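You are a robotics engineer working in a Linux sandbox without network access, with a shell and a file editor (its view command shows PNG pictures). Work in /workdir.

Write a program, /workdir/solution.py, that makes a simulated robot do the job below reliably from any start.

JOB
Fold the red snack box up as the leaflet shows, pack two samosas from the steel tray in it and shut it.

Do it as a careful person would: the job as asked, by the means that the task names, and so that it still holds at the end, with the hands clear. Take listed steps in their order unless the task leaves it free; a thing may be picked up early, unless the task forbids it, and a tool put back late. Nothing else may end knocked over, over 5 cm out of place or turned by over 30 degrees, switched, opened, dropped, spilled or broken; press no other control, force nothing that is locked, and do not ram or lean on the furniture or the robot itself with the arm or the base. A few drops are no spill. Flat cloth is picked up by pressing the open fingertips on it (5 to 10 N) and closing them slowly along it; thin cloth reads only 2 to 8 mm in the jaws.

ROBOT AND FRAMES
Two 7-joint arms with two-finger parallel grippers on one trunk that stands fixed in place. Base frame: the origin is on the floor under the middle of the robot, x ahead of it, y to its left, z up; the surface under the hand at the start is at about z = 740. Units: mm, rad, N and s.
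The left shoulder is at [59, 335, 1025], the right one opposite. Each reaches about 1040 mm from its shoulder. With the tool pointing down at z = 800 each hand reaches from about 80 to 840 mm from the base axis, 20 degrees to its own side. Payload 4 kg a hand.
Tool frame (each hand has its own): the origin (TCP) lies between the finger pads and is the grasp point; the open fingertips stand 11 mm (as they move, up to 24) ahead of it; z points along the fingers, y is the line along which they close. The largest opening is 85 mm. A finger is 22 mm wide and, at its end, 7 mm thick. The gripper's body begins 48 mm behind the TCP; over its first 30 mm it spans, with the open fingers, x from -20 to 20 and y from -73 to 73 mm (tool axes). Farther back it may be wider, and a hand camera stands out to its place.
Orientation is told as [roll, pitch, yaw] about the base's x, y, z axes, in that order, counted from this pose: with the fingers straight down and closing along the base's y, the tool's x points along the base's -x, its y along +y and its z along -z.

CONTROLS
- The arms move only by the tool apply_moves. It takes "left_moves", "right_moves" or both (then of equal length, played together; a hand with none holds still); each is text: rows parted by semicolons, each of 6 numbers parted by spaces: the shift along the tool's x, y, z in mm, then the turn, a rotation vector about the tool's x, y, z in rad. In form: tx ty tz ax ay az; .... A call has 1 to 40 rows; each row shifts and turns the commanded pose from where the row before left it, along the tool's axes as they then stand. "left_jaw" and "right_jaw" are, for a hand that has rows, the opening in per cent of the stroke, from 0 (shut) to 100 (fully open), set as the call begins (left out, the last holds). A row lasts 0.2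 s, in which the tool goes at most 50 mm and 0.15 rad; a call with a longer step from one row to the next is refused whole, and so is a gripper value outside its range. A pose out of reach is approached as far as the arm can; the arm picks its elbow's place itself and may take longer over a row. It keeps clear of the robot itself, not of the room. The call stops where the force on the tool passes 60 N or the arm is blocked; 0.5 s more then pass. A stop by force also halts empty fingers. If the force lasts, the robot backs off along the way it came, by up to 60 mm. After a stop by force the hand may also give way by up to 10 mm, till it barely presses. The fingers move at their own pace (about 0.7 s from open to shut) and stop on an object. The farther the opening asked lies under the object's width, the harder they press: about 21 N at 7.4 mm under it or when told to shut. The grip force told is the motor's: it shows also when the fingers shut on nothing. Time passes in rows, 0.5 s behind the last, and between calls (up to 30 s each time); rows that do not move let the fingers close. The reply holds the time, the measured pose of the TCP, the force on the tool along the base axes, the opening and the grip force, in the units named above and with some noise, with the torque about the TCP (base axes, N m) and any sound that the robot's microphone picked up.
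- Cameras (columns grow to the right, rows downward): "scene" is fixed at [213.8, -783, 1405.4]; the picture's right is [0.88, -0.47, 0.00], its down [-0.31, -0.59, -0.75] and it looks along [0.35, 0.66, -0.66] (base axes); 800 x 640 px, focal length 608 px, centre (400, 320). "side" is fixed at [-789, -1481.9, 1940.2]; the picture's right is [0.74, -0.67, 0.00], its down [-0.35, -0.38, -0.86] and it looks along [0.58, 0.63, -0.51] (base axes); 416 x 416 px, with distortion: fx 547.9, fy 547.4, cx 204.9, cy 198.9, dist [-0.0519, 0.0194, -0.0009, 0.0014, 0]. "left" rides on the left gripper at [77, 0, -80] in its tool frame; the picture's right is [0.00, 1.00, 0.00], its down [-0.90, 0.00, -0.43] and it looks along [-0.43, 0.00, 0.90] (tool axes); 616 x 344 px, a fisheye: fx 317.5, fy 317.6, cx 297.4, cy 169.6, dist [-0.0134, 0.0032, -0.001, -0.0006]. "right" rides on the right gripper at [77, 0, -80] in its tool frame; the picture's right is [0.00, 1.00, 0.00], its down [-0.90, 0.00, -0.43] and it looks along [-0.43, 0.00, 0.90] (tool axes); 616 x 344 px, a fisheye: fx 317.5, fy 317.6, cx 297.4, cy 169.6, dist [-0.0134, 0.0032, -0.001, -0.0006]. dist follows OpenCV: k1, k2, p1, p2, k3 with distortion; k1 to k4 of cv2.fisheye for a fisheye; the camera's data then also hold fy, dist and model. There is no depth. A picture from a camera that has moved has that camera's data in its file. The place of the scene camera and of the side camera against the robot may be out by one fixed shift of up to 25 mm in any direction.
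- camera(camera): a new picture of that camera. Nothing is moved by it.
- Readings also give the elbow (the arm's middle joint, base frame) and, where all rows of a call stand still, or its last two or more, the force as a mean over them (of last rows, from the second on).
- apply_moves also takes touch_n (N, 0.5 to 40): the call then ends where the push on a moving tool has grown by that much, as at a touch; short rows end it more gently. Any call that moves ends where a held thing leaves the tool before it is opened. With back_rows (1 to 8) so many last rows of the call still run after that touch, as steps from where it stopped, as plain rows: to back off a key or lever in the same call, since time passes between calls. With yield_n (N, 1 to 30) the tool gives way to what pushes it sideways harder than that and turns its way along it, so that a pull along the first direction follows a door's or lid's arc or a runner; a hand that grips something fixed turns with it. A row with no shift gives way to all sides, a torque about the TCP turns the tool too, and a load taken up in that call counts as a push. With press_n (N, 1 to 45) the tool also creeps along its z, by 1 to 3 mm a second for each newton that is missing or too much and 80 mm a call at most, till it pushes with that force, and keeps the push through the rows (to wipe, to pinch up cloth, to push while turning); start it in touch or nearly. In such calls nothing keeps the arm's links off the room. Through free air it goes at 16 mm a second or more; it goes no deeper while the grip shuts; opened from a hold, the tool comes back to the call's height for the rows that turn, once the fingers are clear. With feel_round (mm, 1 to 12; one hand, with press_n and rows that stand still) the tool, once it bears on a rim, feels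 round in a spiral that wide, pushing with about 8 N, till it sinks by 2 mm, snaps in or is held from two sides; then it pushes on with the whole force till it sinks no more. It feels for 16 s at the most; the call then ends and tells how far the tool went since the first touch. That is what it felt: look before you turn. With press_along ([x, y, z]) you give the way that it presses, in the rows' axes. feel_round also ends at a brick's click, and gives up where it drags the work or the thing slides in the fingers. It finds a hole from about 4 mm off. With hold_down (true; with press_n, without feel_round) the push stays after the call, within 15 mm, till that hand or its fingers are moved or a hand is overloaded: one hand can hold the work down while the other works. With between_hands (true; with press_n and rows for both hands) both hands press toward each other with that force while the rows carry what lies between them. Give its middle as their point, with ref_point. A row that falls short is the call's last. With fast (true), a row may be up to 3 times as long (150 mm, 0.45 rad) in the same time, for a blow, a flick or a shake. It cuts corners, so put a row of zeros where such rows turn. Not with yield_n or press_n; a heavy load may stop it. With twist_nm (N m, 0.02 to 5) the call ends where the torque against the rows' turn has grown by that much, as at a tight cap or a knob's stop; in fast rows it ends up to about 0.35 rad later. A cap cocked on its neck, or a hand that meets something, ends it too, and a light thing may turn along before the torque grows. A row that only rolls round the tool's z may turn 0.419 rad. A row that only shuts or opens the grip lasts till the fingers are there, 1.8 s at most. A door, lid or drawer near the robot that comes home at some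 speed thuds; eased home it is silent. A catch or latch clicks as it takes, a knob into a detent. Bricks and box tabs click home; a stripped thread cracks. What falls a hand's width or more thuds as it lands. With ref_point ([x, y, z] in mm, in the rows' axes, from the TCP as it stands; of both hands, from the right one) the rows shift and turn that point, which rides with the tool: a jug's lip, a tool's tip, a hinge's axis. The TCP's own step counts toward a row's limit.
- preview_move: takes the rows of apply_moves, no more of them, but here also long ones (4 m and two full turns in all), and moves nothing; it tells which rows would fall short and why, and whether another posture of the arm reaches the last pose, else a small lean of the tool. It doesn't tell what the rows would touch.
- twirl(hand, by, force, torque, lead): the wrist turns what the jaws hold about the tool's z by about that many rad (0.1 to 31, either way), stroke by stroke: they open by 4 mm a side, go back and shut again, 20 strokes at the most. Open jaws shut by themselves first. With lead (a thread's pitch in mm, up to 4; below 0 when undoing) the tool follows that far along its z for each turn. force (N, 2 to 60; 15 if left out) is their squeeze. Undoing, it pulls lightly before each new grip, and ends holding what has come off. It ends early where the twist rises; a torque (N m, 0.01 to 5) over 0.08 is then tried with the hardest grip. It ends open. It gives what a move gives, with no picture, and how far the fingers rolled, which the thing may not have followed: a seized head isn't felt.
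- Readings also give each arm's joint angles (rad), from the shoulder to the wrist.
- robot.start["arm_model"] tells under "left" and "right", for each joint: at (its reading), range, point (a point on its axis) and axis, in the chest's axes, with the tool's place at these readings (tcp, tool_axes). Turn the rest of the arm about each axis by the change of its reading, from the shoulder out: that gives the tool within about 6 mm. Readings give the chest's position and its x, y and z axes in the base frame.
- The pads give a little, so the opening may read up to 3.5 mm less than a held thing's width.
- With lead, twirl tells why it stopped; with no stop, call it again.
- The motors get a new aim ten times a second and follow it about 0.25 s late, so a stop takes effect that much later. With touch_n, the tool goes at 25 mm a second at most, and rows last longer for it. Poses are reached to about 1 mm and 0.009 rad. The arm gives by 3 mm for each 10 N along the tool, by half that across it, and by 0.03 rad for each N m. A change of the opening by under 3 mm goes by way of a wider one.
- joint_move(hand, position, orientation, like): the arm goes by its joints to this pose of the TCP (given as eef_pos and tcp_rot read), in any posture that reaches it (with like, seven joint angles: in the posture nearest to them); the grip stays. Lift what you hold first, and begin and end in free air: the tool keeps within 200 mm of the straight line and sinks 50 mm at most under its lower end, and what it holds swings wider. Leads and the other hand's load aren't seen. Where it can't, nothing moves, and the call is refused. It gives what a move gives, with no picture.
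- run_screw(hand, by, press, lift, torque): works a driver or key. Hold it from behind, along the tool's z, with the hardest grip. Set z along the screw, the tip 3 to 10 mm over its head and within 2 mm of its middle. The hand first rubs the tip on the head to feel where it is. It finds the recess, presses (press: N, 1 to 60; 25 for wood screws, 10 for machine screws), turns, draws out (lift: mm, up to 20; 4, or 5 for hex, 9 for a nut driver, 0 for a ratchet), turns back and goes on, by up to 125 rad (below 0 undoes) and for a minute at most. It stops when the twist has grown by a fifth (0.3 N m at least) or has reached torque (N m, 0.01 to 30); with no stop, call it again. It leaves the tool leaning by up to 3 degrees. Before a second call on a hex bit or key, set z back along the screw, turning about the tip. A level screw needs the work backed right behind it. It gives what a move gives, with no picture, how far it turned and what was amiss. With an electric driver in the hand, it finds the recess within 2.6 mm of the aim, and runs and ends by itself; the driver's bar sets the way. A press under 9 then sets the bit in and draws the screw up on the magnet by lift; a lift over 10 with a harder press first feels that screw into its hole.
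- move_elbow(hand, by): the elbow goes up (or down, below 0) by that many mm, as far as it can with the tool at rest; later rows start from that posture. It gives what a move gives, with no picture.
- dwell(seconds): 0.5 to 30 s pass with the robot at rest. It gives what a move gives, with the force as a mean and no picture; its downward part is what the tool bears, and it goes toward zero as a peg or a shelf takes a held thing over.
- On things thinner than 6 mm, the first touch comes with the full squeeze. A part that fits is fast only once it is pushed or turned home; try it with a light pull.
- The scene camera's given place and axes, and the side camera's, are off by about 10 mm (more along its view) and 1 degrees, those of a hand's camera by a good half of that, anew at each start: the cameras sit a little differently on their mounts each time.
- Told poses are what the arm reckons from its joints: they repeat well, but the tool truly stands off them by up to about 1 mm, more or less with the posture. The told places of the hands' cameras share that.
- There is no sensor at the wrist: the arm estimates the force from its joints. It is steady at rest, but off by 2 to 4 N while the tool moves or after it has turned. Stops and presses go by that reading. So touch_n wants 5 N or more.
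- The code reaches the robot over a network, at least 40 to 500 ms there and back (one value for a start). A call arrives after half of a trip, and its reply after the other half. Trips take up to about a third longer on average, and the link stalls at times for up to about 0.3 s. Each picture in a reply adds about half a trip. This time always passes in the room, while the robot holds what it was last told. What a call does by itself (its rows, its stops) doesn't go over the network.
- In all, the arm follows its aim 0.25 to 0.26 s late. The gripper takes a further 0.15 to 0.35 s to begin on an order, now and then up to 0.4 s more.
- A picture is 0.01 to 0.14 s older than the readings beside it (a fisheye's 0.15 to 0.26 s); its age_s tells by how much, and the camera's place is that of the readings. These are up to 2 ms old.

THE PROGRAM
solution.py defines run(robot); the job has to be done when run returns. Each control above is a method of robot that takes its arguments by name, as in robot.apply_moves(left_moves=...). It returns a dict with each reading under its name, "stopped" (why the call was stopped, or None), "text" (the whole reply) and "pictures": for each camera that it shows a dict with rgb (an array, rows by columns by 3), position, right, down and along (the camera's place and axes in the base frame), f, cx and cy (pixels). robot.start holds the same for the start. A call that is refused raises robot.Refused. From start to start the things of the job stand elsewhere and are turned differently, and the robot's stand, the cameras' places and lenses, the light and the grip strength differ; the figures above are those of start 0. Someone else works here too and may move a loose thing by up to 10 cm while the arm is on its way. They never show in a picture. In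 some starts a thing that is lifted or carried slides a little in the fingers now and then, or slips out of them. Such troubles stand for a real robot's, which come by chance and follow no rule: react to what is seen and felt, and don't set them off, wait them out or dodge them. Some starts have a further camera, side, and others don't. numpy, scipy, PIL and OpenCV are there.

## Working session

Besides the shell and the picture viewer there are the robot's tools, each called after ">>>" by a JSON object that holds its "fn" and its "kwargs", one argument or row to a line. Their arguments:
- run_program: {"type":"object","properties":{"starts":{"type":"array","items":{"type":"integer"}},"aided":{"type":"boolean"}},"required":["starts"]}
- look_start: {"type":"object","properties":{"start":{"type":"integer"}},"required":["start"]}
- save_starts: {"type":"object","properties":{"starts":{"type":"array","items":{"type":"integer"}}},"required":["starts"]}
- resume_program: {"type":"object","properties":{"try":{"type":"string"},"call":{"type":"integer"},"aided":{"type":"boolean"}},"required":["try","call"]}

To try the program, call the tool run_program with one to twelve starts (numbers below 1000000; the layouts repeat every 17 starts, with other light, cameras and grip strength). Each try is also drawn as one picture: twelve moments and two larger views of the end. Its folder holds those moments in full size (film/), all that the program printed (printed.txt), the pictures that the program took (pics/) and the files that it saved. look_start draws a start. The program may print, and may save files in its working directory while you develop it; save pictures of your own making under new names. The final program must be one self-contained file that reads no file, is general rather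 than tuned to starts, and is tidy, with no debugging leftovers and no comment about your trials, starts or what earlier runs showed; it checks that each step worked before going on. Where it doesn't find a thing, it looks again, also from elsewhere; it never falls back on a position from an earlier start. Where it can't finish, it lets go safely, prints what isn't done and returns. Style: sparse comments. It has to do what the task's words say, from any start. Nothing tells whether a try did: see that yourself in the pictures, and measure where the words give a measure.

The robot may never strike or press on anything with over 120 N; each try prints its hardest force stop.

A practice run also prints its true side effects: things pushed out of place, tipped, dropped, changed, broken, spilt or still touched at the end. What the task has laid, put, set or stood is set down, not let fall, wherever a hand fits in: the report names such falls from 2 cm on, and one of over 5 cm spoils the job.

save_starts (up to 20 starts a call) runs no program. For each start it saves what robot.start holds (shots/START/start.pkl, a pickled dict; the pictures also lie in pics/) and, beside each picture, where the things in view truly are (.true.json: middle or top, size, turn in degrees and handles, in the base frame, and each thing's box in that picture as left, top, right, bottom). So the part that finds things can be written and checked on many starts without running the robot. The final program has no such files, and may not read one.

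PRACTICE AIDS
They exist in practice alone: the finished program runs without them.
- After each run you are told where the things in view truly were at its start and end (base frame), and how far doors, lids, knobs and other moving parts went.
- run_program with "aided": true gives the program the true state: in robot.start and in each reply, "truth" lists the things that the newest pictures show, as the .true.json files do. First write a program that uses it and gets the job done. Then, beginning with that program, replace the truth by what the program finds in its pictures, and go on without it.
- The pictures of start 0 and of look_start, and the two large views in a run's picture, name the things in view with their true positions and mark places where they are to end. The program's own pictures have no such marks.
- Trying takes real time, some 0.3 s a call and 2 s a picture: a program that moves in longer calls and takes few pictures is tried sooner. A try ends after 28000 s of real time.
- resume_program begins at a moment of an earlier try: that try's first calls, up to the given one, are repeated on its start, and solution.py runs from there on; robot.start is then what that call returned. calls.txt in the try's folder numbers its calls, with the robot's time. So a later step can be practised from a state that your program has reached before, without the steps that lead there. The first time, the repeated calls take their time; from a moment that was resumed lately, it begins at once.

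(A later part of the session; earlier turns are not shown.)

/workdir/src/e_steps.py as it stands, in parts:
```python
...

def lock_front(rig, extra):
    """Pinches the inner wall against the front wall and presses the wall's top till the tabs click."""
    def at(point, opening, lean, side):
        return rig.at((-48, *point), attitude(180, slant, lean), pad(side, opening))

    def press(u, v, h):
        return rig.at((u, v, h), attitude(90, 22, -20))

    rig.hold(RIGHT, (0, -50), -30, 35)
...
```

>>> {"fn": "run_program", "kwargs": {
  "starts": [6,9,15,8,0,16,22,30],
  "aided": true
}}

```text
start 6: the program ran to its end; ended at 1058 s after 485 calls; force stops 0; side effects: none; picture: runs/061_start6/film.png
truly, at the start (base frame, mm): red snack box middle [481.0, -151.0, 741.0], turned 161.0 degrees; samosa middle [358.0, 136.0, 753.0], turned -32.0 degrees; red snack box inside top [480.0, -152.0, 743.0], turned 161.0 degrees; samosa middle [416.0, 195.0, 753.0], turned 128.0 degrees; red snack box left back ear middle [558.0, -299.0, 741.0], turned to 0.0 degrees (shut 90.0, open 0.0); red snack box back wall middle [443.0, -261.0, 741.0], turned to -0.0 degrees (shut 90.0, open 0.0); red snack box left side middle [596.0, -190.0, 741.0], turned to 0.0 degrees (shut 90.0, open 0.0); leaflet middle [757.0, -223.0, 873.0], turned -101.0 degrees; red snack box left lid wing middle [511.0, -405.0, 741.0], turned to 0.0 degrees (shut 90.0, open 0.0); red snack box lid middle [407.0, -366.0, 741.0], turned to 0.0 degrees (shut 90.0, open 0.0); steel tray middle [388.0, 165.0, 745.0], turned -44.0 degrees; red snack box right back ear middle [329.0, -221.0, 741.0], turned to 0.0 degrees (shut 90.0, open 0.0); red snack box left front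 ear middle [634.0, -79.0, 741.0], turned to -0.0 degrees (shut 90.0, open 0.0); red snack box front wall middle [519.0, -41.0, 741.0], turned to -0.0 degrees (shut 90.0, open 0.0); red snack box right side middle [366.0, -111.0, 741.0], turned to 0.0 degrees (shut 90.0, open 0.0); red snack box right lid wing middle [301.0, -333.0, 741.0], turned to 0.0 degrees (shut 90.0, open 0.0)
truly, at the end (base frame, mm): red snack box middle [473.0, -141.0, 741.0], turned 170.0 degrees; samosa middle [500.0, -163.0, 752.0], turned 109.0 degrees; red snack box inside top [472.0, -142.0, 743.0], turned 170.0 degrees; samosa middle [434.0, -139.0, 752.0], turned -10.0 degrees; red snack box wall top middle [488.0, -53.0, 791.0], turned to 86.5 degrees (shut 90.0, open 0.0); red snack box front wall middle [489.0, -50.0, 766.0], turned to 89.4 degrees (shut 90.0, open 0.0); red snack box lid flap middle [487.0, -62.0, 768.0], turned to 86.5 degrees (shut 90.0, open 0.0); red snack box inner wall middle [487.0, -57.0, 767.0], turned to 92.7 degrees (shut 90.0, open 0.0); red snack box lid middle [471.0, -148.0, 789.0], turned to 93.2 degrees (shut 90.0, open 0.0); red snack box right back ear middle [389.0, -216.0, 766.0], turned to 89.5 degrees (shut 90.0, open 0.0); red snack box back wall middle [457.0, -232.0, 766.0], turned to 87.5 degrees (shut 90.0, open 0.0); red snack box left front ear middle [555.0, -65.0, 766.0], turned to 89.6 degrees (shut 90.0, open 0.0); red snack box right lid wing middle [384.0, -129.0, 770.0], turned to 98.7 degrees (shut 90.0, open 0.0); red snack box right side middle [377.0, -124.0, 766.0], turned to 89.4 degrees (shut 90.0, open 0.0); red snack box left back ear middle [525.0, -240.0, 766.0], turned to 89.5 degrees (shut 90.0, open 0.0);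 red snack box left lid wing middle [560.0, -160.0, 770.0], turned to 99.2 degrees (shut 90.0, open 0.0)
truly, parts that move: red snack box left back ear turns from 90 (shut) to 0 (open) degrees: 0 at the start, -9.1 to 150.9 on the way, 89.5 at the end; red snack box back wall turns from 90 (shut) to 0 (open) degrees: -0 at the start, -2.2 to 90.5 on the way, 87.5 at the end; red snack box left side turns from 90 (shut) to 0 (open) degrees: 0 at the start, 0 to 138.9 on the way, 89.4 at the end; red snack box left lid wing turns from 90 (shut) to 0 (open) degrees: 0 at the start, 0 to 169.6 on the way, 99.2 at the end; red snack box lid turns from 90 (shut) to 0 (open) degrees: 0 at the start, -1.1 to 93.2 on the way, 93.2 at the end; red snack box right back ear turns from 90 (shut) to 0 (open) degrees: 0 at the start, -10.3 to 159.1 on the way, 89.5 at the end; red snack box left front ear turns from 90 (shut) to 0 (open) degrees: -0 at the start, -9.1 to 136 on the way, 89.6 at the end; red snack box front wall turns from 90 (shut) to 0 (open) degrees: -0 at the start, -0.1 to 90.3 on the way, 89.4 at the end
retry lock the front wall (3,)
retreat at 235
retry lock the front wall (6,)
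The box is folded, holds two samosas and is shut.

start 9: the program ran to its end; ended at 835 s after 413 calls; force stops 0; side effects: none; picture: runs/061_start9/film.png
truly, at the start (base frame, mm): red snack box middle [591.0, -158.0, 741.0], turned -158.0 degrees; samosa middle [465.0, 135.0, 753.0], turned -68.0 degrees; red snack box inside top [592.0, -160.0, 743.0], turned -158.0 degrees; samosa middle [537.0, 176.0, 753.0], turned 132.0 degrees; red snack box right side middle [479.0, -203.0, 741.0], turned to 0.0 degrees (shut 90.0, open 0.0); red snack box right back ear middle [521.0, -310.0, 741.0], turned to 0.0 degrees (shut 90.0, open 0.0); red snack box right front ear middle [435.0, -94.0, 741.0], turned to -0.0 degrees (shut 90.0, open 0.0); red snack box back wall middle [634.0, -266.0, 741.0], turned to -0.0 degrees (shut 90.0, open 0.0); red snack box front wall middle [548.0, -50.0, 741.0], turned to -0.0 degrees (shut 90.0, open 0.0); steel tray middle [499.0, 156.0, 745.0], turned 120.0 degrees; red snack box wall top middle [538.0, -24.0, 741.0], turned to -0.0 degrees (shut 90.0, open 0.0); red snack box right lid wing middle [573.0, -413.0, 741.0], turned to 0.0 degrees (shut 90.0, open 0.0); red snack box inner wall middle [528.0, 1.0, 741.0], turned to 0.0 degrees (shut 90.0, open 0.0); red snack box lid middle [675.0, -370.0, 741.0], turned to 0.0 degrees (shut 90.0, open 0.0); red snack box left side middle [704.0, -114.0, 741.0], turned to 0.0 degrees (shut 90.0, open 0.0); red snack box left back ear middle [746.0, -221.0, 741.0], turned to 0.0 degrees (shut 90.0, open 0.0)
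truly, at the end (base frame, mm): red snack box middle [511.0, -186.0, 741.0], turned -180.0 degrees; samosa middle [545.0, -204.0, 752.0], turned 120.0 degrees; red snack box inside top [511.0, -187.0, 743.0], turned -180.0 degrees; samosa middle [480.0, -181.0, 752.0], turned -59.0 degrees; red snack box wall top middle [511.0, -97.0, 791.0], turned to 80.4 degrees (shut 90.0, open 0.0); red snack box right front ear middle [443.0, -97.0, 766.0], turned to 89.6 degrees (shut 90.0, open 0.0); red snack box front wall middle [511.0, -94.0, 766.0], turned to 89.5 degrees (shut 90.0, open 0.0); red snack box inner wall middle [511.0, -101.0, 768.0], turned to 98.7 degrees (shut 90.0, open 0.0); red snack box lid flap middle [511.0, -105.0, 768.0], turned to 86.4 degrees (shut 90.0, open 0.0); red snack box lid middle [511.0, -193.0, 789.0], turned to 93.3 degrees (shut 90.0, open 0.0); red snack box right back ear middle [442.0, -274.0, 766.0], turned to 89.6 degrees (shut 90.0, open 0.0); red snack box back wall middle [511.0, -278.0, 766.0], turned to 87.5 degrees (shut 90.0, open 0.0); red snack box left front ear middle [578.0, -97.0, 766.0], turned to 89.6 degrees (shut 90.0, open 0.0); red snack box right lid wing middle [422.0, -190.0, 770.0], turned to 100.1 degrees (shut 90.0, open 0.0); red snack box right side middle [414.0, -186.0, 766.0], turned to 89.4 degrees (shut 90.0, open 0.0); red snack box left back ear middle [580.0, -274.0, 766.0], turned to 89.7 degrees (shut 90.0, open 0.0)
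truly, parts that move: red snack box right side turns from 90 (shut) to 0 (open) degrees: 0 at the start, 0 to 139.9 on the way, 89.4 at the end; red snack box right back ear turns from 90 (shut) to 0 (open) degrees: 0 at the start, -11.2 to 154.8 on the way, 89.6 at the end; red snack box right front ear turns from 90 (shut) to 0 (open) degrees: -0 at the start, -11.2 to 136.4 on the way, 89.6 at the end; red snack box back wall turns from 90 (shut) to 0 (open) degrees: -0 at the start, -2.2 to 90.5 on the way, 87.5 at the end; red snack box front wall turns from 90 (shut) to 0 (open) degrees: -0 at the start, -0.1 to 91.2 on the way, 89.5 at the end; red snack box wall top turns from 90 (shut) to 0 (open) degrees: -0 at the start, -0 to 82.9 on the way, 80.4 at the end; red snack box right lid wing turns from 90 (shut) to 0 (open) degrees: 0 at the start, 0 to 172 on the way, 100.1 at the end; red snack box inner wall turns from 90 (shut) to 0 (open) degrees: 0 at the start, 0 to 121.5 on the way, 98.7 at the end
The box is folded, holds two samosas and is shut.

start 15: the program ran to its end; ended at 995 s after 402 calls; force stops 0; side effects: none; picture: runs/061_start15/film.png
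truly, at the start (base frame, mm): red snack box middle [436.0, -215.0, 741.0], turned 169.0 degrees; samosa middle [323.0, 201.0, 753.0], turned -152.0 degrees; red snack box inside top [436.0, -217.0, 743.0], turned 169.0 degrees; samosa middle [370.0, 133.0, 753.0], turned 48.0 degrees; red snack box left side middle [555.0, -238.0, 741.0], turned to 0.0 degrees (shut 90.0, open 0.0); red snack box back wall middle [414.0, -330.0, 741.0], turned to -0.0 degrees (shut 90.0, open 0.0); red snack box left back ear middle [533.0, -352.0, 741.0], turned to 0.0 degrees (shut 90.0, open 0.0); red snack box front wall middle [458.0, -101.0, 741.0], turned to -0.0 degrees (shut 90.0, open 0.0); red snack box left front ear middle [577.0, -123.0, 741.0], turned to -0.0 degrees (shut 90.0, open 0.0); red snack box right side middle [317.0, -193.0, 741.0], turned to 0.0 degrees (shut 90.0, open 0.0); red snack box wall top middle [463.0, -74.0, 741.0], turned to -0.0 degrees (shut 90.0, open 0.0); red snack box right back ear middle [296.0, -307.0, 741.0], turned to 0.0 degrees (shut 90.0, open 0.0); red snack box inner wall middle [468.0, -47.0, 741.0], turned to 0.0 degrees (shut 90.0, open 0.0); red snack box lid middle [394.0, -439.0, 741.0], turned to 0.0 degrees (shut 90.0, open 0.0); red snack box left lid wing middle [502.0, -463.0, 741.0], turned to 0.0 degrees (shut 90.0, open 0.0); steel tray middle [347.0, 168.0, 745.0], turned 36.0 degrees
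truly, at the end (base frame, mm): red snack box middle [446.0, -222.0, 741.0], turned 172.0 degrees; samosa middle [480.0, -221.0, 752.0], turned 53.0 degrees; red snack box inside top [446.0, -224.0, 743.0], turned 172.0 degrees; samosa middle [408.0, -224.0, 752.0], turned 173.0 degrees; red snack box wall top middle [458.0, -135.0, 791.0], turned to 80.6 degrees (shut 90.0, open 0.0); red snack box right front ear middle [391.0, -126.0, 766.0], turned to 89.6 degrees (shut 90.0, open 0.0); red snack box front wall middle [459.0, -132.0, 766.0], turned to 89.5 degrees (shut 90.0, open 0.0); red snack box inner wall middle [458.0, -139.0, 768.0], turned to 98.4 degrees (shut 90.0, open 0.0); red snack box lid flap middle [457.0, -143.0, 765.0], turned to 85.7 degrees (shut 90.0, open 0.0); red snack box back wall middle [434.0, -314.0, 766.0], turned to 87.6 degrees (shut 90.0, open 0.0); red snack box right back ear middle [366.0, -301.0, 766.0], turned to 89.7 degrees (shut 90.0, open 0.0); red snack box lid middle [445.0, -229.0, 788.0], turned to 94.0 degrees (shut 90.0, open 0.0); red snack box left front ear middle [525.0, -144.0, 766.0], turned to 89.6 degrees (shut 90.0, open 0.0); red snack box right lid wing middle [356.0, -214.0, 769.0], turned to 94.0 degrees (shut 90.0, open 0.0); red snack box right side middle [350.0, -209.0, 766.0], turned to 89.5 degrees (shut 90.0, open 0.0); red snack box left back ear middle [503.0, -319.0, 766.0], turned to 89.7 degrees (shut 90.0, open 0.0)
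truly, parts that move: red snack box left side turns from 90 (shut) to 0 (open) degrees: 0 at the start, 0 to 138.1 on the way, 89.5 at the end; red snack box back wall turns from 90 (shut) to 0 (open) degrees: -0 at the start, -2.1 to 90.5 on the way, 87.6 at the end; red snack box left back ear turns from 90 (shut) to 0 (open) degrees: 0 at the start, -7.3 to 154.5 on the way, 89.7 at the end; red snack box front wall turns from 90 (shut) to 0 (open) degrees: -0 at the start, -0.1 to 91.8 on the way, 89.5 at the end; red snack box left front ear turns from 90 (shut) to 0 (open) degrees: -0 at the start, -7.3 to 135.6 on the way, 89.6 at the end; red snack box right side turns from 90 (shut) to 0 (open) degrees: 0 at the start, 0 to 141.2 on the way, 89.5 at the end; red snack box wall top turns from 90 (shut) to 0 (open) degrees: -0 at the start, -0 to 83.5 on the way, 80.6 at the end; red snack box right back ear turns from 90 (shut) to 0 (open) degrees: 0 at the start, -13.8 to 159.5 on the way, 89.7 at the end
The box is folded, holds two samosas and is shut.

start 8: the program ran to its end; ended at 1020 s after 413 calls; force stops 0; side effects: none; picture: runs/061_start8/film.png
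truly, at the start (base frame, mm): red snack box middle [480.0, -325.0, 741.0], turned 168.0 degrees; samosa middle [480.0, 34.0, 753.0], turned -41.0 degrees; red snack box inside top [480.0, -327.0, 743.0], turned 168.0 degrees; samosa middle [526.0, 104.0, 753.0], turned 159.0 degrees; red snack box back wall middle [456.0, -439.0, 741.0], turned to -0.0 degrees (shut 90.0, open 0.0); red snack box right side middle [362.0, -299.0, 741.0], turned to 0.0 degrees (shut 90.0, open 0.0); red snack box right back ear middle [338.0, -412.0, 741.0], turned to 0.0 degrees (shut 90.0, open 0.0); red snack box left side middle [599.0, -351.0, 741.0], turned to 0.0 degrees (shut 90.0, open 0.0); red snack box left back ear middle [574.0, -464.0, 741.0], turned to 0.0 degrees (shut 90.0, open 0.0); red snack box front wall middle [505.0, -211.0, 741.0], turned to -0.0 degrees (shut 90.0, open 0.0); steel tray middle [501.0, 69.0, 745.0], turned 147.0 degrees; red snack box lid middle [432.0, -547.0, 741.0], turned to 0.0 degrees (shut 90.0, open 0.0); red snack box wall top middle [511.0, -184.0, 741.0], turned to -0.0 degrees (shut 90.0, open 0.0); red snack box right front ear middle [387.0, -184.0, 741.0], turned to -0.0 degrees (shut 90.0, open 0.0); red snack box left front ear middle [624.0, -236.0, 741.0], turned to -0.0 degrees (shut 90.0, open 0.0); red snack box right lid wing middle [323.0, -527.0, 741.0], turned to 0.0 degrees (shut 90.0, open 0.0)
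truly, at the end (base frame, mm): red snack box middle [459.0, -330.0, 741.0], turned 172.0 degrees; samosa middle [509.0, -327.0, 752.0], turned -69.0 degrees; red snack box inside top [459.0, -331.0, 743.0], turned 172.0 degrees; samosa middle [427.0, -331.0, 752.0], turned 171.0 degrees; red snack box wall top middle [471.0, -242.0, 791.0], turned to 78.9 degrees (shut 90.0, open 0.0); red snack box right front ear middle [404.0, -233.0, 766.0], turned to 89.6 degrees (shut 90.0, open 0.0); red snack box inner wall middle [470.0, -246.0, 768.0], turned to 100.1 degrees (shut 90.0, open 0.0); red snack box front wall middle [471.0, -239.0, 766.0], turned to 89.5 degrees (shut 90.0, open 0.0); red snack box lid flap middle [470.0, -250.0, 766.0], turned to 85.9 degrees (shut 90.0, open 0.0); red snack box right back ear middle [378.0, -408.0, 766.0], turned to 89.7 degrees (shut 90.0, open 0.0); red snack box back wall middle [446.0, -421.0, 766.0], turned to 87.5 degrees (shut 90.0, open 0.0); red snack box lid middle [458.0, -337.0, 788.0], turned to 93.8 degrees (shut 90.0, open 0.0); red snack box left front ear middle [538.0, -251.0, 766.0], turned to 89.6 degrees (shut 90.0, open 0.0); red snack box right lid wing middle [368.0, -322.0, 769.0], turned to 94.0 degrees (shut 90.0, open 0.0); red snack box right side middle [363.0, -316.0, 766.0], turned to 89.5 degrees (shut 90.0, open 0.0); red snack box left back ear middle [515.0, -427.0, 766.0], turned to 89.7 degrees (shut 90.0, open 0.0)
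truly, parts that move: red snack box back wall turns from 90 (shut) to 0 (open) degrees: -0 at the start, -2.3 to 90.5 on the way, 87.5 at the end; red snack box right side turns from 90 (shut) to 0 (open) degrees: 0 at the start, 0 to 141.7 on the way, 89.5 at the end; red snack box right back ear turns from 90 (shut) to 0 (open) degrees: 0 at the start, -14.8 to 153.7 on the way, 89.7 at the end; red snack box left side turns from 90 (shut) to 0 (open) degrees: 0 at the start, -0.1 to 139.2 on the way, 89.5 at the end; red snack box left back ear turns from 90 (shut) to 0 (open) degrees: 0 at the start, -9.7 to 151.8 on the way, 89.7 at the end; red snack box front wall turns from 90 (shut) to 0 (open) degrees: -0 at the start, -0.1 to 91.1 on the way, 89.5 at the end; red snack box lid turns from 90 (shut) to 0 (open) degrees: 0 at the start, -1.1 to 93.8 on the way, 93.8 at the end; red snack box wall top turns from 90 (shut) to 0 (open) degrees: -0 at the start, -0 to 81.5 on the way, 78.9 at the end
The box is folded, holds two samosas and is shut.

start 0: the program ran to its end; ended at 951 s after 414 calls; force stops 0; side effects: none; picture: runs/061_start0/film.png
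truly, at the start (base frame, mm): red snack box middle [447.0, -165.0, 741.0], turned 172.0 degrees; samosa middle [562.0, 238.0, 753.0], turned 166.0 degrees; red snack box inside top [446.0, -167.0, 743.0], turned 172.0 degrees; samosa middle [552.0, 155.0, 753.0], turned 6.0 degrees; steel tray middle [559.0, 197.0, 745.0], turned -6.0 degrees; red snack box back wall middle [430.0, -280.0, 741.0], turned to -0.0 degrees (shut 90.0, open 0.0); red snack box left back ear middle [550.0, -297.0, 741.0], turned to 0.0 degrees (shut 90.0, open 0.0); red snack box inner wall middle [471.0, 5.0, 741.0], turned to -0.0 degrees (shut 90.0, open 0.0); red snack box left side middle [566.0, -182.0, 741.0], turned to 0.0 degrees (shut 90.0, open 0.0); red snack box lid middle [414.0, -390.0, 741.0], turned to 0.0 degrees (shut 90.0, open 0.0); red snack box left lid wing middle [524.0, -409.0, 741.0], turned to 0.0 degrees (shut 90.0, open 0.0); red snack box wall top middle [467.0, -22.0, 741.0], turned to -0.0 degrees (shut 90.0, open 0.0); red snack box right back ear middle [310.0, -262.0, 741.0], turned to 0.0 degrees (shut 90.0, open 0.0); red snack box right side middle [327.0, -148.0, 741.0], turned to 0.0 degrees (shut 90.0, open 0.0); red baby t-shirt middle [773.0, 267.0, 760.0], its own corners (two of the hem, then the upper outer ends) [[729.0, 288.0, 741.0], [761.0, 285.0, 742.0], [711.0, 298.0, 743.0], [804.0, 213.0, 741.0]], the middle of its top edge [780.0, 336.0, 742.0], 28% lying open; red snack box front wall middle [463.0, -50.0, 741.0], turned to -0.0 degrees (shut 90.0, open 0.0)
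truly, at the end (base frame, mm): red snack box middle [469.0, -168.0, 741.0], turned -180.0 degrees; red snack box inside top [469.0, -169.0, 743.0], turned -180.0 degrees; samosa middle [431.0, -174.0, 752.0], turned -179.0 degrees; red snack box wall top middle [468.0, -79.0, 791.0], turned to 81.4 degrees (shut 90.0, open 0.0); red snack box front wall middle [468.0, -76.0, 766.0], turned to 89.5 degrees (shut 90.0, open 0.0); red snack box inner wall middle [468.0, -83.0, 767.0], turned to 97.7 degrees (shut 90.0, open 0.0); red snack box lid flap middle [468.0, -87.0, 768.0], turned to 86.4 degrees (shut 90.0, open 0.0); red snack box back wall middle [469.0, -260.0, 766.0], turned to 87.5 degrees (shut 90.0, open 0.0); red snack box lid middle [469.0, -175.0, 789.0], turned to 93.4 degrees (shut 90.0, open 0.0); red snack box right back ear middle [400.0, -256.0, 766.0], turned to 89.6 degrees (shut 90.0, open 0.0); red snack box left front ear middle [536.0, -79.0, 766.0], turned to 89.6 degrees (shut 90.0, open 0.0); red snack box right lid wing middle [377.0, -172.0, 770.0], turned to 92.3 degrees (shut 90.0, open 0.0); red snack box right side middle [372.0, -168.0, 766.0], turned to 89.4 degrees (shut 90.0, open 0.0); red snack box left back ear middle [538.0, -256.0, 766.0], turned to 89.6 degrees (shut 90.0, open 0.0); red snack box left lid wing middle [560.0, -171.0, 770.0], turned to 91.3 degrees (shut 90.0, open 0.0); red snack box left side middle [565.0, -167.0, 766.0], turned to 89.4 degrees (shut 90.0, open 0.0)
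truly, parts that move: red snack box back wall turns from 90 (shut) to 0 (open) degrees: -0 at the start, -0.6 to 90.5 on the way, 87.5 at the end; red snack box left back ear turns from 90 (shut) to 0 (open) degrees: 0 at the start, -6.7 to 153.7 on the way, 89.6 at the end; red snack box inner wall turns from 90 (shut) to 0 (open) degrees: -0 at the start, -0 to 121.3 on the way, 97.7 at the end; red snack box left side turns from 90 (shut) to 0 (open) degrees: 0 at the start, 0 to 137.8 on the way, 89.4 at the end; red snack box lid turns from 90 (shut) to 0 (open) degrees: 0 at the start, -1 to 93.4 on the way, 93.4 at the end; red snack box left lid wing turns from 90 (shut) to 0 (open) degrees: 0 at the start, 0 to 156.5 on the way, 91.3 at the end; red snack box wall top turns from 90 (shut) to 0 (open) degrees: -0 at the start, -0 to 83.6 on the way, 81.4 at the end; red snack box right back ear turns from 90 (shut) to 0 (open) degrees: 0 at the start, -13.8 to 159.6 on the way, 89.6 at the end
The box is folded, holds two samosas and is shut.

start 16: the program ran to its end; ended at 495 s after 239 calls; force stops 0; side effects: none; picture: runs/061_start16/film.png
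truly, at the start (base frame, mm): red snack box middle [426.0, -112.0, 741.0], turned -164.0 degrees; samosa middle [417.0, 172.0, 753.0], turned 30.0 degrees; red snack box inside top [426.0, -113.0, 743.0], turned -164.0 degrees; samosa middle [393.0, 252.0, 753.0], turned -170.0 degrees; red snack box back wall middle [457.0, -224.0, 741.0], turned to -0.0 degrees (shut 90.0, open 0.0); red snack box left back ear middle [574.0, -190.0, 741.0], turned to 0.0 degrees (shut 90.0, open 0.0); steel tray middle [406.0, 213.0, 745.0], turned 18.0 degrees; red snack box lid middle [488.0, -330.0, 741.0], turned to 0.0 degrees (shut 90.0, open 0.0); red snack box left lid wing middle [596.0, -303.0, 741.0], turned to 0.0 degrees (shut 90.0, open 0.0); red snack box left side middle [542.0, -79.0, 741.0], turned to 0.0 degrees (shut 90.0, open 0.0); leaflet middle [734.0, -87.0, 873.0], turned -90.0 degrees; red snack box right back ear middle [341.0, -256.0, 741.0], turned to 0.0 degrees (shut 90.0, open 0.0); red baby t-shirt middle [673.0, 317.0, 760.0], its own corners (two of the hem, then the upper outer ends) [[629.0, 338.0, 741.0], [661.0, 335.0, 742.0], [611.0, 348.0, 743.0], [704.0, 263.0, 741.0]], the middle of its top edge [680.0, 386.0, 742.0], 28% lying open; red snack box right lid wing middle [382.0, -364.0, 741.0], turned to 0.0 degrees (shut 90.0, open 0.0); red snack box right side middle [309.0, -145.0, 741.0], turned to 0.0 degrees (shut 90.0, open 0.0); red snack box lid flap middle [517.0, -433.0, 741.0], turned to 0.0 degrees (shut 90.0, open 0.0)
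truly, at the end (base frame, mm): red snack box middle [433.0, -114.0, 741.0], turned -173.0 degrees; samosa middle [417.0, 172.0, 753.0], turned 30.0 degrees; red snack box inside top [433.0, -115.0, 743.0], turned -173.0 degrees; samosa middle [393.0, 252.0, 753.0], turned -170.0 degrees; red snack box inner wall middle [420.0, -1.0, 809.0], turned to 30.0 degrees (shut 90.0, open 0.0); red snack box wall top middle [419.0, 8.0, 783.0], turned to 31.8 degrees (shut 90.0, open 0.0); red snack box left front ear middle [493.0, -13.0, 770.0], turned to 80.3 degrees (shut 90.0, open 0.0); red snack box left back ear middle [516.0, -194.0, 770.0], turned to 88.2 degrees (shut 90.0, open 0.0); red snack box front wall middle [420.0, -7.0, 761.0], turned to 50.9 degrees (shut 90.0, open 0.0); red snack box lid middle [459.0, -340.0, 742.0], turned to -0.3 degrees (shut 90.0, open 0.0); red snack box back wall middle [446.0, -229.0, 742.0], turned to 0.2 degrees (shut 90.0, open 0.0); red snack box right front ear middle [351.0, -30.0, 770.0], turned to 80.9 degrees (shut 90.0, open 0.0); red snack box left lid wing middle [570.0, -330.0, 742.0], turned to 0.0 degrees (shut 90.0, open 0.0); red snack box right back ear middle [371.0, -208.0, 770.0], turned to 94.5 degrees (shut 90.0, open 0.0); red snack box left side middle [532.0, -102.0, 766.0], turned to 81.2 degrees (shut 90.0, open 0.0); red snack box lid flap middle [472.0, -445.0, 742.0], turned to 0.0 degrees (shut 90.0, open 0.0)
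truly, parts that move: red snack box back wall turns from 90 (shut) to 0 (open) degrees: -0 at the start, -0 to 0.3 on the way, 0.2 at the end; red snack box left back ear turns from 90 (shut) to 0 (open) degrees: 0 at the start, -8.5 to 152.3 on the way, 88.2 at the end; red snack box lid turns from 90 (shut) to 0 (open) degrees: 0 at the start, -0.3 to 0 on the way, -0.3 at the end; red snack box left lid wing turns from 90 (shut) to 0 (open) degrees: 0 at the start, 0 to 0 on the way, 0 at the end; red snack box left side turns from 90 (shut) to 0 (open) degrees: 0 at the start, 0 to 138.6 on the way, 81.2 at the end; red snack box right back ear turns from 90 (shut) to 0 (open) degrees: 0 at the start, -11.5 to 162.1 on the way, 94.5 at the end; red snack box right lid wing turns from 90 (shut) to 0 (open) degrees: 0 at the start, 0 to 0.1 on the way, 0.1 at the end; red snack box right side turns from 90 (shut) to 0 (open) degrees: 0 at the start, 0 to 140.1 on the way, 82 at the end
retreat at 183
retry lock the front wall (3,)
retreat at 202
retry lock the front wall (6,)
retreat at 221
retreat at 234
Stopped: could not lock the front wall. Not done: lock the front wall, raise the back wall, bend the far wing, bend the near wing, crease the near wing, crease the far wing, bend the flap, pack two samosas, shut the lid.

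start 22: the program ran to its end; ended at 875 s after 414 calls; force stops 0; side effects: none; picture: runs/061_start22/film.png
truly, at the start (base frame, mm): red snack box middle [408.0, -256.0, 741.0], turned 165.0 degrees; samosa middle [335.0, 89.0, 753.0], turned -44.0 degrees; red snack box inside top [408.0, -258.0, 743.0], turned 165.0 degrees; samosa middle [385.0, 155.0, 753.0], turned 156.0 degrees; red baby t-shirt middle [673.0, 217.0, 760.0], its own corners (two of the hem, then the upper outer ends) [[629.0, 238.0, 741.0], [661.0, 235.0, 742.0], [611.0, 248.0, 743.0], [704.0, 163.0, 741.0]], the middle of its top edge [680.0, 286.0, 742.0], 28% lying open; steel tray middle [358.0, 122.0, 745.0], turned 144.0 degrees; red snack box left back ear middle [496.0, -399.0, 741.0], turned to 0.0 degrees (shut 90.0, open 0.0); red snack box back wall middle [379.0, -369.0, 741.0], turned to -0.0 degrees (shut 90.0, open 0.0); red snack box left lid wing middle [457.0, -507.0, 741.0], turned to 0.0 degrees (shut 90.0, open 0.0); red snack box left side middle [525.0, -287.0, 741.0], turned to 0.0 degrees (shut 90.0, open 0.0); red snack box lid middle [350.0, -476.0, 741.0], turned to 0.0 degrees (shut 90.0, open 0.0); red snack box inner wall middle [451.0, -90.0, 741.0], turned to 0.0 degrees (shut 90.0, open 0.0); red snack box wall top middle [444.0, -117.0, 741.0], turned to -0.0 degrees (shut 90.0, open 0.0); red snack box right back ear middle [262.0, -338.0, 741.0], turned to 0.0 degrees (shut 90.0, open 0.0); red snack box front wall middle [437.0, -144.0, 741.0], turned to -0.0 degrees (shut 90.0, open 0.0); red snack box right lid wing middle [242.0, -451.0, 741.0], turned to 0.0 degrees (shut 90.0, open 0.0)
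truly, at the end (base frame, mm): red snack box middle [457.0, -272.0, 741.0], turned 176.0 degrees; samosa middle [497.0, -292.0, 752.0], turned 117.0 degrees; red snack box inside top [457.0, -274.0, 743.0], turned 176.0 degrees; samosa middle [429.0, -266.0, 752.0], turned -64.0 degrees; red snack box wall top middle [463.0, -184.0, 791.0], turned to 79.4 degrees (shut 90.0, open 0.0); red snack box right front ear middle [396.0, -179.0, 766.0], turned to 89.6 degrees (shut 90.0, open 0.0); red snack box front wall middle [464.0, -181.0, 766.0], turned to 89.5 degrees (shut 90.0, open 0.0); red snack box inner wall middle [463.0, -188.0, 768.0], turned to 99.7 degrees (shut 90.0, open 0.0); red snack box lid flap middle [463.0, -192.0, 768.0], turned to 86.4 degrees (shut 90.0, open 0.0); red snack box back wall middle [450.0, -365.0, 766.0], turned to 87.5 degrees (shut 90.0, open 0.0); red snack box lid middle [456.0, -279.0, 789.0], turned to 93.4 degrees (shut 90.0, open 0.0); red snack box right back ear middle [381.0, -355.0, 766.0], turned to 89.7 degrees (shut 90.0, open 0.0); red snack box left front ear middle [531.0, -189.0, 766.0], turned to 89.6 degrees (shut 90.0, open 0.0); red snack box right lid wing middle [366.0, -270.0, 770.0], turned to 93.8 degrees (shut 90.0, open 0.0); red snack box right side middle [360.0, -265.0, 766.0], turned to 89.4 degrees (shut 90.0, open 0.0); red snack box left back ear middle [520.0, -365.0, 766.0], turned to 89.7 degrees (shut 90.0, open 0.0)
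truly, parts that move: red snack box left back ear turns from 90 (shut) to 0 (open) degrees: 0 at the start, -8.4 to 154 on the way, 89.7 at the end; red snack box back wall turns from 90 (shut) to 0 (open) degrees: -0 at the start, -2.1 to 90.5 on the way, 87.5 at the end; red snack box left lid wing turns from 90 (shut) to 0 (open) degrees: 0 at the start, 0 to 157.2 on the way, 92.1 at the end; red snack box left side turns from 90 (shut) to 0 (open) degrees: 0 at the start, 0 to 138.6 on the way, 89.4 at the end; red snack box lid turns from 90 (shut) to 0 (open) degrees: 0 at the start, -1 to 93.4 on the way, 93.4 at the end; red snack box inner wall turns from 90 (shut) to 0 (open) degrees: 0 at the start, 0 to 122.9 on the way, 99.7 at the end; red snack box wall top turns from 90 (shut) to 0 (open) degrees: -0 at the start, -0 to 81.9 on the way, 79.4 at the end; red snack box right back ear turns from 90 (shut) to 0 (open) degrees: 0 at the start, -14.6 to 153.3 on the way, 89.7 at the end
The box is folded, holds two samosas and is shut.

start 30: the program ran to its end; ended at 558 s after 248 calls; force stops 0; side effects: none; picture: runs/061_start30/film.png
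truly, at the start (base frame, mm): red snack box middle [329.0, -44.0, 741.0], turned -178.0 degrees; samosa middle [449.0, 274.0, 753.0], turned 26.0 degrees; red snack box inside top [329.0, -46.0, 743.0], turned -178.0 degrees; samosa middle [429.0, 354.0, 753.0], turned -174.0 degrees; red snack box left side middle [451.0, -39.0, 741.0], turned to 0.0 degrees (shut 90.0, open 0.0); steel tray middle [440.0, 316.0, 745.0], turned 14.0 degrees; red snack box back wall middle [334.0, -160.0, 741.0], turned to -0.0 degrees (shut 90.0, open 0.0); red snack box front wall middle [325.0, 72.0, 741.0], turned to -0.0 degrees (shut 90.0, open 0.0); red snack box left back ear middle [455.0, -155.0, 741.0], turned to 0.0 degrees (shut 90.0, open 0.0); red snack box left front ear middle [446.0, 78.0, 741.0], turned to -0.0 degrees (shut 90.0, open 0.0); red snack box wall top middle [324.0, 100.0, 741.0], turned to -0.0 degrees (shut 90.0, open 0.0); red baby t-shirt middle [673.0, 417.0, 760.0], its own corners (two of the hem, then the upper outer ends) [[629.0, 438.0, 741.0], [661.0, 434.0, 742.0], [611.0, 447.0, 743.0], [704.0, 363.0, 741.0]], the middle of its top edge [681.0, 486.0, 742.0], 28% lying open; red snack box right side middle [208.0, -48.0, 741.0], turned to 0.0 degrees (shut 90.0, open 0.0); red snack box inner wall middle [323.0, 128.0, 741.0], turned to 0.0 degrees (shut 90.0, open 0.0); red snack box right back ear middle [213.0, -164.0, 741.0], turned to 0.0 degrees (shut 90.0, open 0.0); red snack box right front ear middle [204.0, 69.0, 741.0], turned to -0.0 degrees (shut 90.0, open 0.0)
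truly, at the end (base frame, mm): red snack box middle [405.0, -38.0, 741.0], turned -178.0 degrees; samosa middle [449.0, 274.0, 753.0], turned 26.0 degrees; red snack box inside top [405.0, -40.0, 743.0], turned -178.0 degrees; samosa middle [429.0, 354.0, 753.0], turned -174.0 degrees; red snack box inner wall middle [401.0, 78.0, 809.0], turned to 30.4 degrees (shut 90.0, open 0.0); red snack box wall top middle [401.0, 85.0, 783.0], turned to 25.6 degrees (shut 90.0, open 0.0); red snack box left front ear middle [473.0, 58.0, 770.0], turned to 80.5 degrees (shut 90.0, open 0.0); red snack box left back ear middle [482.0, -123.0, 770.0], turned to 89.5 degrees (shut 90.0, open 0.0); red snack box front wall middle [401.0, 69.0, 761.0], turned to 51.4 degrees (shut 90.0, open 0.0); red snack box lid middle [414.0, -265.0, 742.0], turned to -0.2 degrees (shut 90.0, open 0.0); red snack box back wall middle [410.0, -154.0, 742.0], turned to 0.2 degrees (shut 90.0, open 0.0); red snack box left lid wing middle [525.0, -264.0, 742.0], turned to 0.1 degrees (shut 90.0, open 0.0); red snack box right front ear middle [331.0, 52.0, 770.0], turned to 81.0 degrees (shut 90.0, open 0.0); red snack box right back ear middle [336.0, -127.0, 770.0], turned to 93.8 degrees (shut 90.0, open 0.0); red snack box left side middle [506.0, -34.0, 766.0], turned to 81.3 degrees (shut 90.0, open 0.0); red snack box lid flap middle [418.0, -371.0, 742.0], turned to 0.1 degrees (shut 90.0, open 0.0)
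truly, parts that move: red snack box left side turns from 90 (shut) to 0 (open) degrees: 0 at the start, 0 to 138.5 on the way, 81.3 at the end; red snack box back wall turns from 90 (shut) to 0 (open) degrees: -0 at the start, -0 to 0.3 on the way, 0.2 at the end; red snack box front wall turns from 90 (shut) to 0 (open) degrees: -0 at the start, -0.1 to 92 on the way, 51.4 at the end; red snack box left back ear turns from 90 (shut) to 0 (open) degrees: 0 at the start, -8.2 to 153.2 on the way, 89.5 at the end; red snack box left front ear turns from 90 (shut) to 0 (open) degrees: -0 at the start, -8.2 to 136 on the way, 80.5 at the end; red snack box wall top turns from 90 (shut) to 0 (open) degrees: -0 at the start, -0 to 46 on the way, 25.6 at the end; red snack box right side turns from 90 (shut) to 0 (open) degrees: 0 at the start, 0 to 139.7 on the way, 82 at the end; red snack box inner wall turns from 90 (shut) to 0 (open) degrees: 0 at the start, 0 to 59.7 on the way, 30.4 at the end
retreat at 186
retry lock the front wall (3,)
retreat at 208
retry lock the front wall (6,)
retreat at 230
retreat at 243
Stopped: could not lock the front wall. Not done: lock the front wall, raise the back wall, bend the far wing, bend the near wing, crease the near wing, crease the far wing, bend the flap, pack two samosas, shut the lid.
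```

```bash
cd /workdir; for s in 16 30; do awk '/STEP 7/,/RETRY/' runs/061_start$s/log.txt | sed 's/lock_front/lf/; s/the commanded pose.*//; s/approached as far as the arm can//' | cut -c1-260 | head -4; done; echo; awk '/STEP 7/,/STEP 8/' runs/061_start6/log.txt | sed 's/lock_front/lf/; s/box\[[^]]*\]//; s/the commanded pose.*//; s/ S[fn]=[0-9]*//g; s/ E[fb][fn]=[0-9]*//g' | grep -E 'lf:|LOOK|RETR' | cut -c1-130
```

```text
STEP 7 call 181 lock the front wall t=376
  #182 lf:852 l[-48. 185. 115.] F[ 1. -1. -0.] o54  box[0.5 0.8 0.1] left hand out of reach, : row 15 (row 15: joint 4 at its end (1 is at the shoulder); short by 7.0 mm and 0.087 rad) 
  #183 lf:852 l[-48. 185. 116.] F[ 1. -1.  0.] o54  box[0.5 0.8 0.1] left hand out of reach, : row 1 (row 1: joint 4 at its end (1 is at the shoulder); short by 7.0 mm and 0.087 rad) 
RETREAT <run_path>.OutOfReach: a place is out of reach
STEP 7 call 181 lock the front wall t=418
  #182 lf:852 l[-49. 188. 110.] F[ 0.  1. -2.] o54  box[0.6 0.8 0.3] 
  #183 look:685 l[-49. 188. 110.] F[-0.  1. -2.] o54  box[0.6 0.8 0.3] 
LOOK #185  err[-0.3 -0.9 -0.1] Sf=82 Sn=83 Eff=77(81) Efn=78(81) Ebf=91 Ebn=97(94) F=51 T=23 I=31 sup 0.76/165

  #182 lf:852 l[-48. 187. 111.] F[ 0. -1. -0.] o54   
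LOOK #185  err[-2.  -0.5  0.1](81) F=49 T=36(53) I=26(7) sup 0.75/168
  #186 lf:854 l[-48. 178.  59.] F[ 1. -1.  0.] o54   
  #187 lf:855 l[-47.  78.  51.] F[-0.  4.  3.] o54 F=86 T=62 I=8  
  #188 lf:861 l[-48.  75.  46.] F[-1.  0.  3.] o52 F=90 T=67 I=11  
  #189 lf:861 l[-48.  75.  41.] F[-0.  2.  2.] o46 F=89 T=80 I=13  
  #190 lf:861 l[-48.  76.  38.] F[-0. -1.  4.] o53 F=87 T=86  
  #191 lf:861 l[-48.  77.  33.] F[-0.  2.  7.] o38 F=88 T=97 I=18  
  #192 lf:861 l[-48.  79.  30.] F[0. 2. 6.] o33 I=30  
  #193 lf:861 l[-47.  82.  27.] F[0. 2. 8.] o25 I=48  
  #194 lf:861 l[-47.  85.  24.] F[-1.  0.  8.] o20 I=61  
  #195 lf:861 l[-47.  85.  23.] F[-0. -4.  9.] o20 T=96 I=63  
  #196 lf:862 l[-47.  85.  24.] F[-2.  0. 14.] o19   
  #198 lf:866 r[72. 86. 70.] F[2. 1. 2.] o0 T=93 I=68  
  #199 lf:867 r[72. 84. 51.] F[-2.  2. 22.] o0 T=91 I=70  
  #200 lf:869 l[-47.  86.  25.] F[ 2. -0. -1.] o18 T=91 I=71  
  #201 lf:869 l[-47.  86.  25.] F[2. 0. 0.] o18 I=72  
  #202 lf:869 l[-47.  86.  25.] F[ 2.  1. -1.] o18   
  #203 lf:869 l[-47.  86.  25.] F[1. 1. 1.] o18 I=73  
  #204 lf:869 l[-47.  86.  25.] F[2. 1. 2.] o18   
  #205 lf:872 r[ 82.  62. 109.] F[ 0.  3. -1.] o0   
  #207 lf:874 l[-48.  86.  28.] F[1. 0. 2.] o50 F=86 T=76 I=57  
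LOOK #216 * err[-1.9 -1.3  0. ] F=49 T=59 I=42 sup 0.95/754
RETRY 7
  #221 lf:852 l[-48. 188. 110.] F[ 1. -0.  0.] o54   
LOOK #224  err[-1.4 -0.6  0. ] F=48(51) T=59 I=43 sup 0.85/198
  #225 lf:854 l[-49. 178.  59.] F[0. 0. 1.] o54   
  #226 lf:855 l[-49.  78.  52.] F[0. 6. 3.] o55 F=85 T=48 I=40  
  #227 lf:861 l[-50.  81.  44.] F[-1.  8.  0.] o58 F=67 T=42 I=60  
  #228 lf:861 l[-51.  80.  39.] F[-1.  8. -1.] o52 T=32 I=81  
  #229 lf:861 l[-51.  80.  36.] F[-1.  6.  1.] o49 F=68 T=28 I=91  
  #230 lf:861 l[-51.  79.  35.] F[-2.  6.  7.] o47 F=71 T=14 I=107  
  #231 lf:861 l[-51.  78.  33.] F[-4.  4. 10.] o46 F=73 T=6 I=116  
  #232 lf:861 l[-51.  77.  32.] F[-4. -0.  9.] o46 F=76 I=117  
  #233 lf:861 l[-51.  77.  31.] F[-3. -3. 10.] o46 F=76  
  #234 lf:861 l[-51.  76.  31.] F[-4. -8. 14.] o45 T=3 I=119  
  #235 lf:862 l[-50.  78.  27.] F[-2. -8.  9.] o48 F=78 T=6 I=117  
RETREAT <run_path>.Blocked: the inner wall jams
LOOK #248 * err[-1.7 -0.9 -0.1](80)(81) F=48 T=29(22) I=60(68) sup 0.92/690
RETRY 7
  #253 lf:852 l[-49. 188. 110.] F[0. 0. 1.] o54   
LOOK #256  err[-0.8  0.9  0. ](80)(81) F=48 T=32(22) I=61(68) sup 0.83/189
  #257 lf:854 l[-48. 178.  60.] F[ 1. -0.  1.] o54   
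  #258 lf:855 l[-48.  76.  52.] F[-2.  4.  2.] o55 F=86  
  #259 lf:861 l[-48.  75.  45.] F[0. 4. 0.] o51 F=85 T=24  
  #260 lf:861 l[-48.  74.  42.] F[0. 2. 2.] o45 F=88 T=21 I=80  
  #261 lf:861 l[-48.  75.  38.] F[ 2.  0. -0.] o41 T=29 I=83  stopped in row 2 (left hand): the held thing left the tool; 
  #262 lf:861 l[-48.  75.  37.] F[-0. -1.  2.] o42 T=32 I=82  
  #263 lf:861 l[-48.  75.  33.] F[ 2. -1.  0.] o38 F=88 T=33 I=89  stopped in row 2 (left hand): the held thing left the tool; 
  #264 lf:861 l[-48.  76.  33.] F[ 1. -2.  2.] o38 T=34  
  #265 lf:861 l[-48.  77.  31.] F[0. 1. 5.] o34 I=98  
  #266 lf:861 l[-48.  79.  28.] F[-1. -1.  7.] o28 T=37 I=104  
  #267 lf:861 l[-48.  82.  26.] F[-1. -2. 10.] o23 T=43 I=110  
  #268 lf:861 l[-48.  86.  21.] F[ 1. -3.  4.] o14 F=90 T=56 I=114  
  #269 lf:862 l[-48.  88.  18.] F[ 0. -2.  4.] o9 T=63 I=116  
  #271 lf:866 r[72. 85. 69.] F[ 0. -0.  0.] o0   
  #272 lf:867 r[73. 85. 53.] F[-7. -2. 36.] o0 B=-1 T=65 I=115  tilt1 
  #273 lf:869 l[-47.  89.  18.] F[ 0.  1. -1.] o14 F=90 T=91 I=90  tilt1 heard: click, click 
  #274 lf:872 r[ 83.  62. 101.] F[1. 1. 0.] o0 B=-0 T=90  
  #276 lf:874 l[-47.  89.  21.] F[ 0.  1. -1.] o50   
LOOK #286 * err[-2.2 -1.2  0.1](93) F=88 T=90 I=93(90) sup 0.95/841
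```

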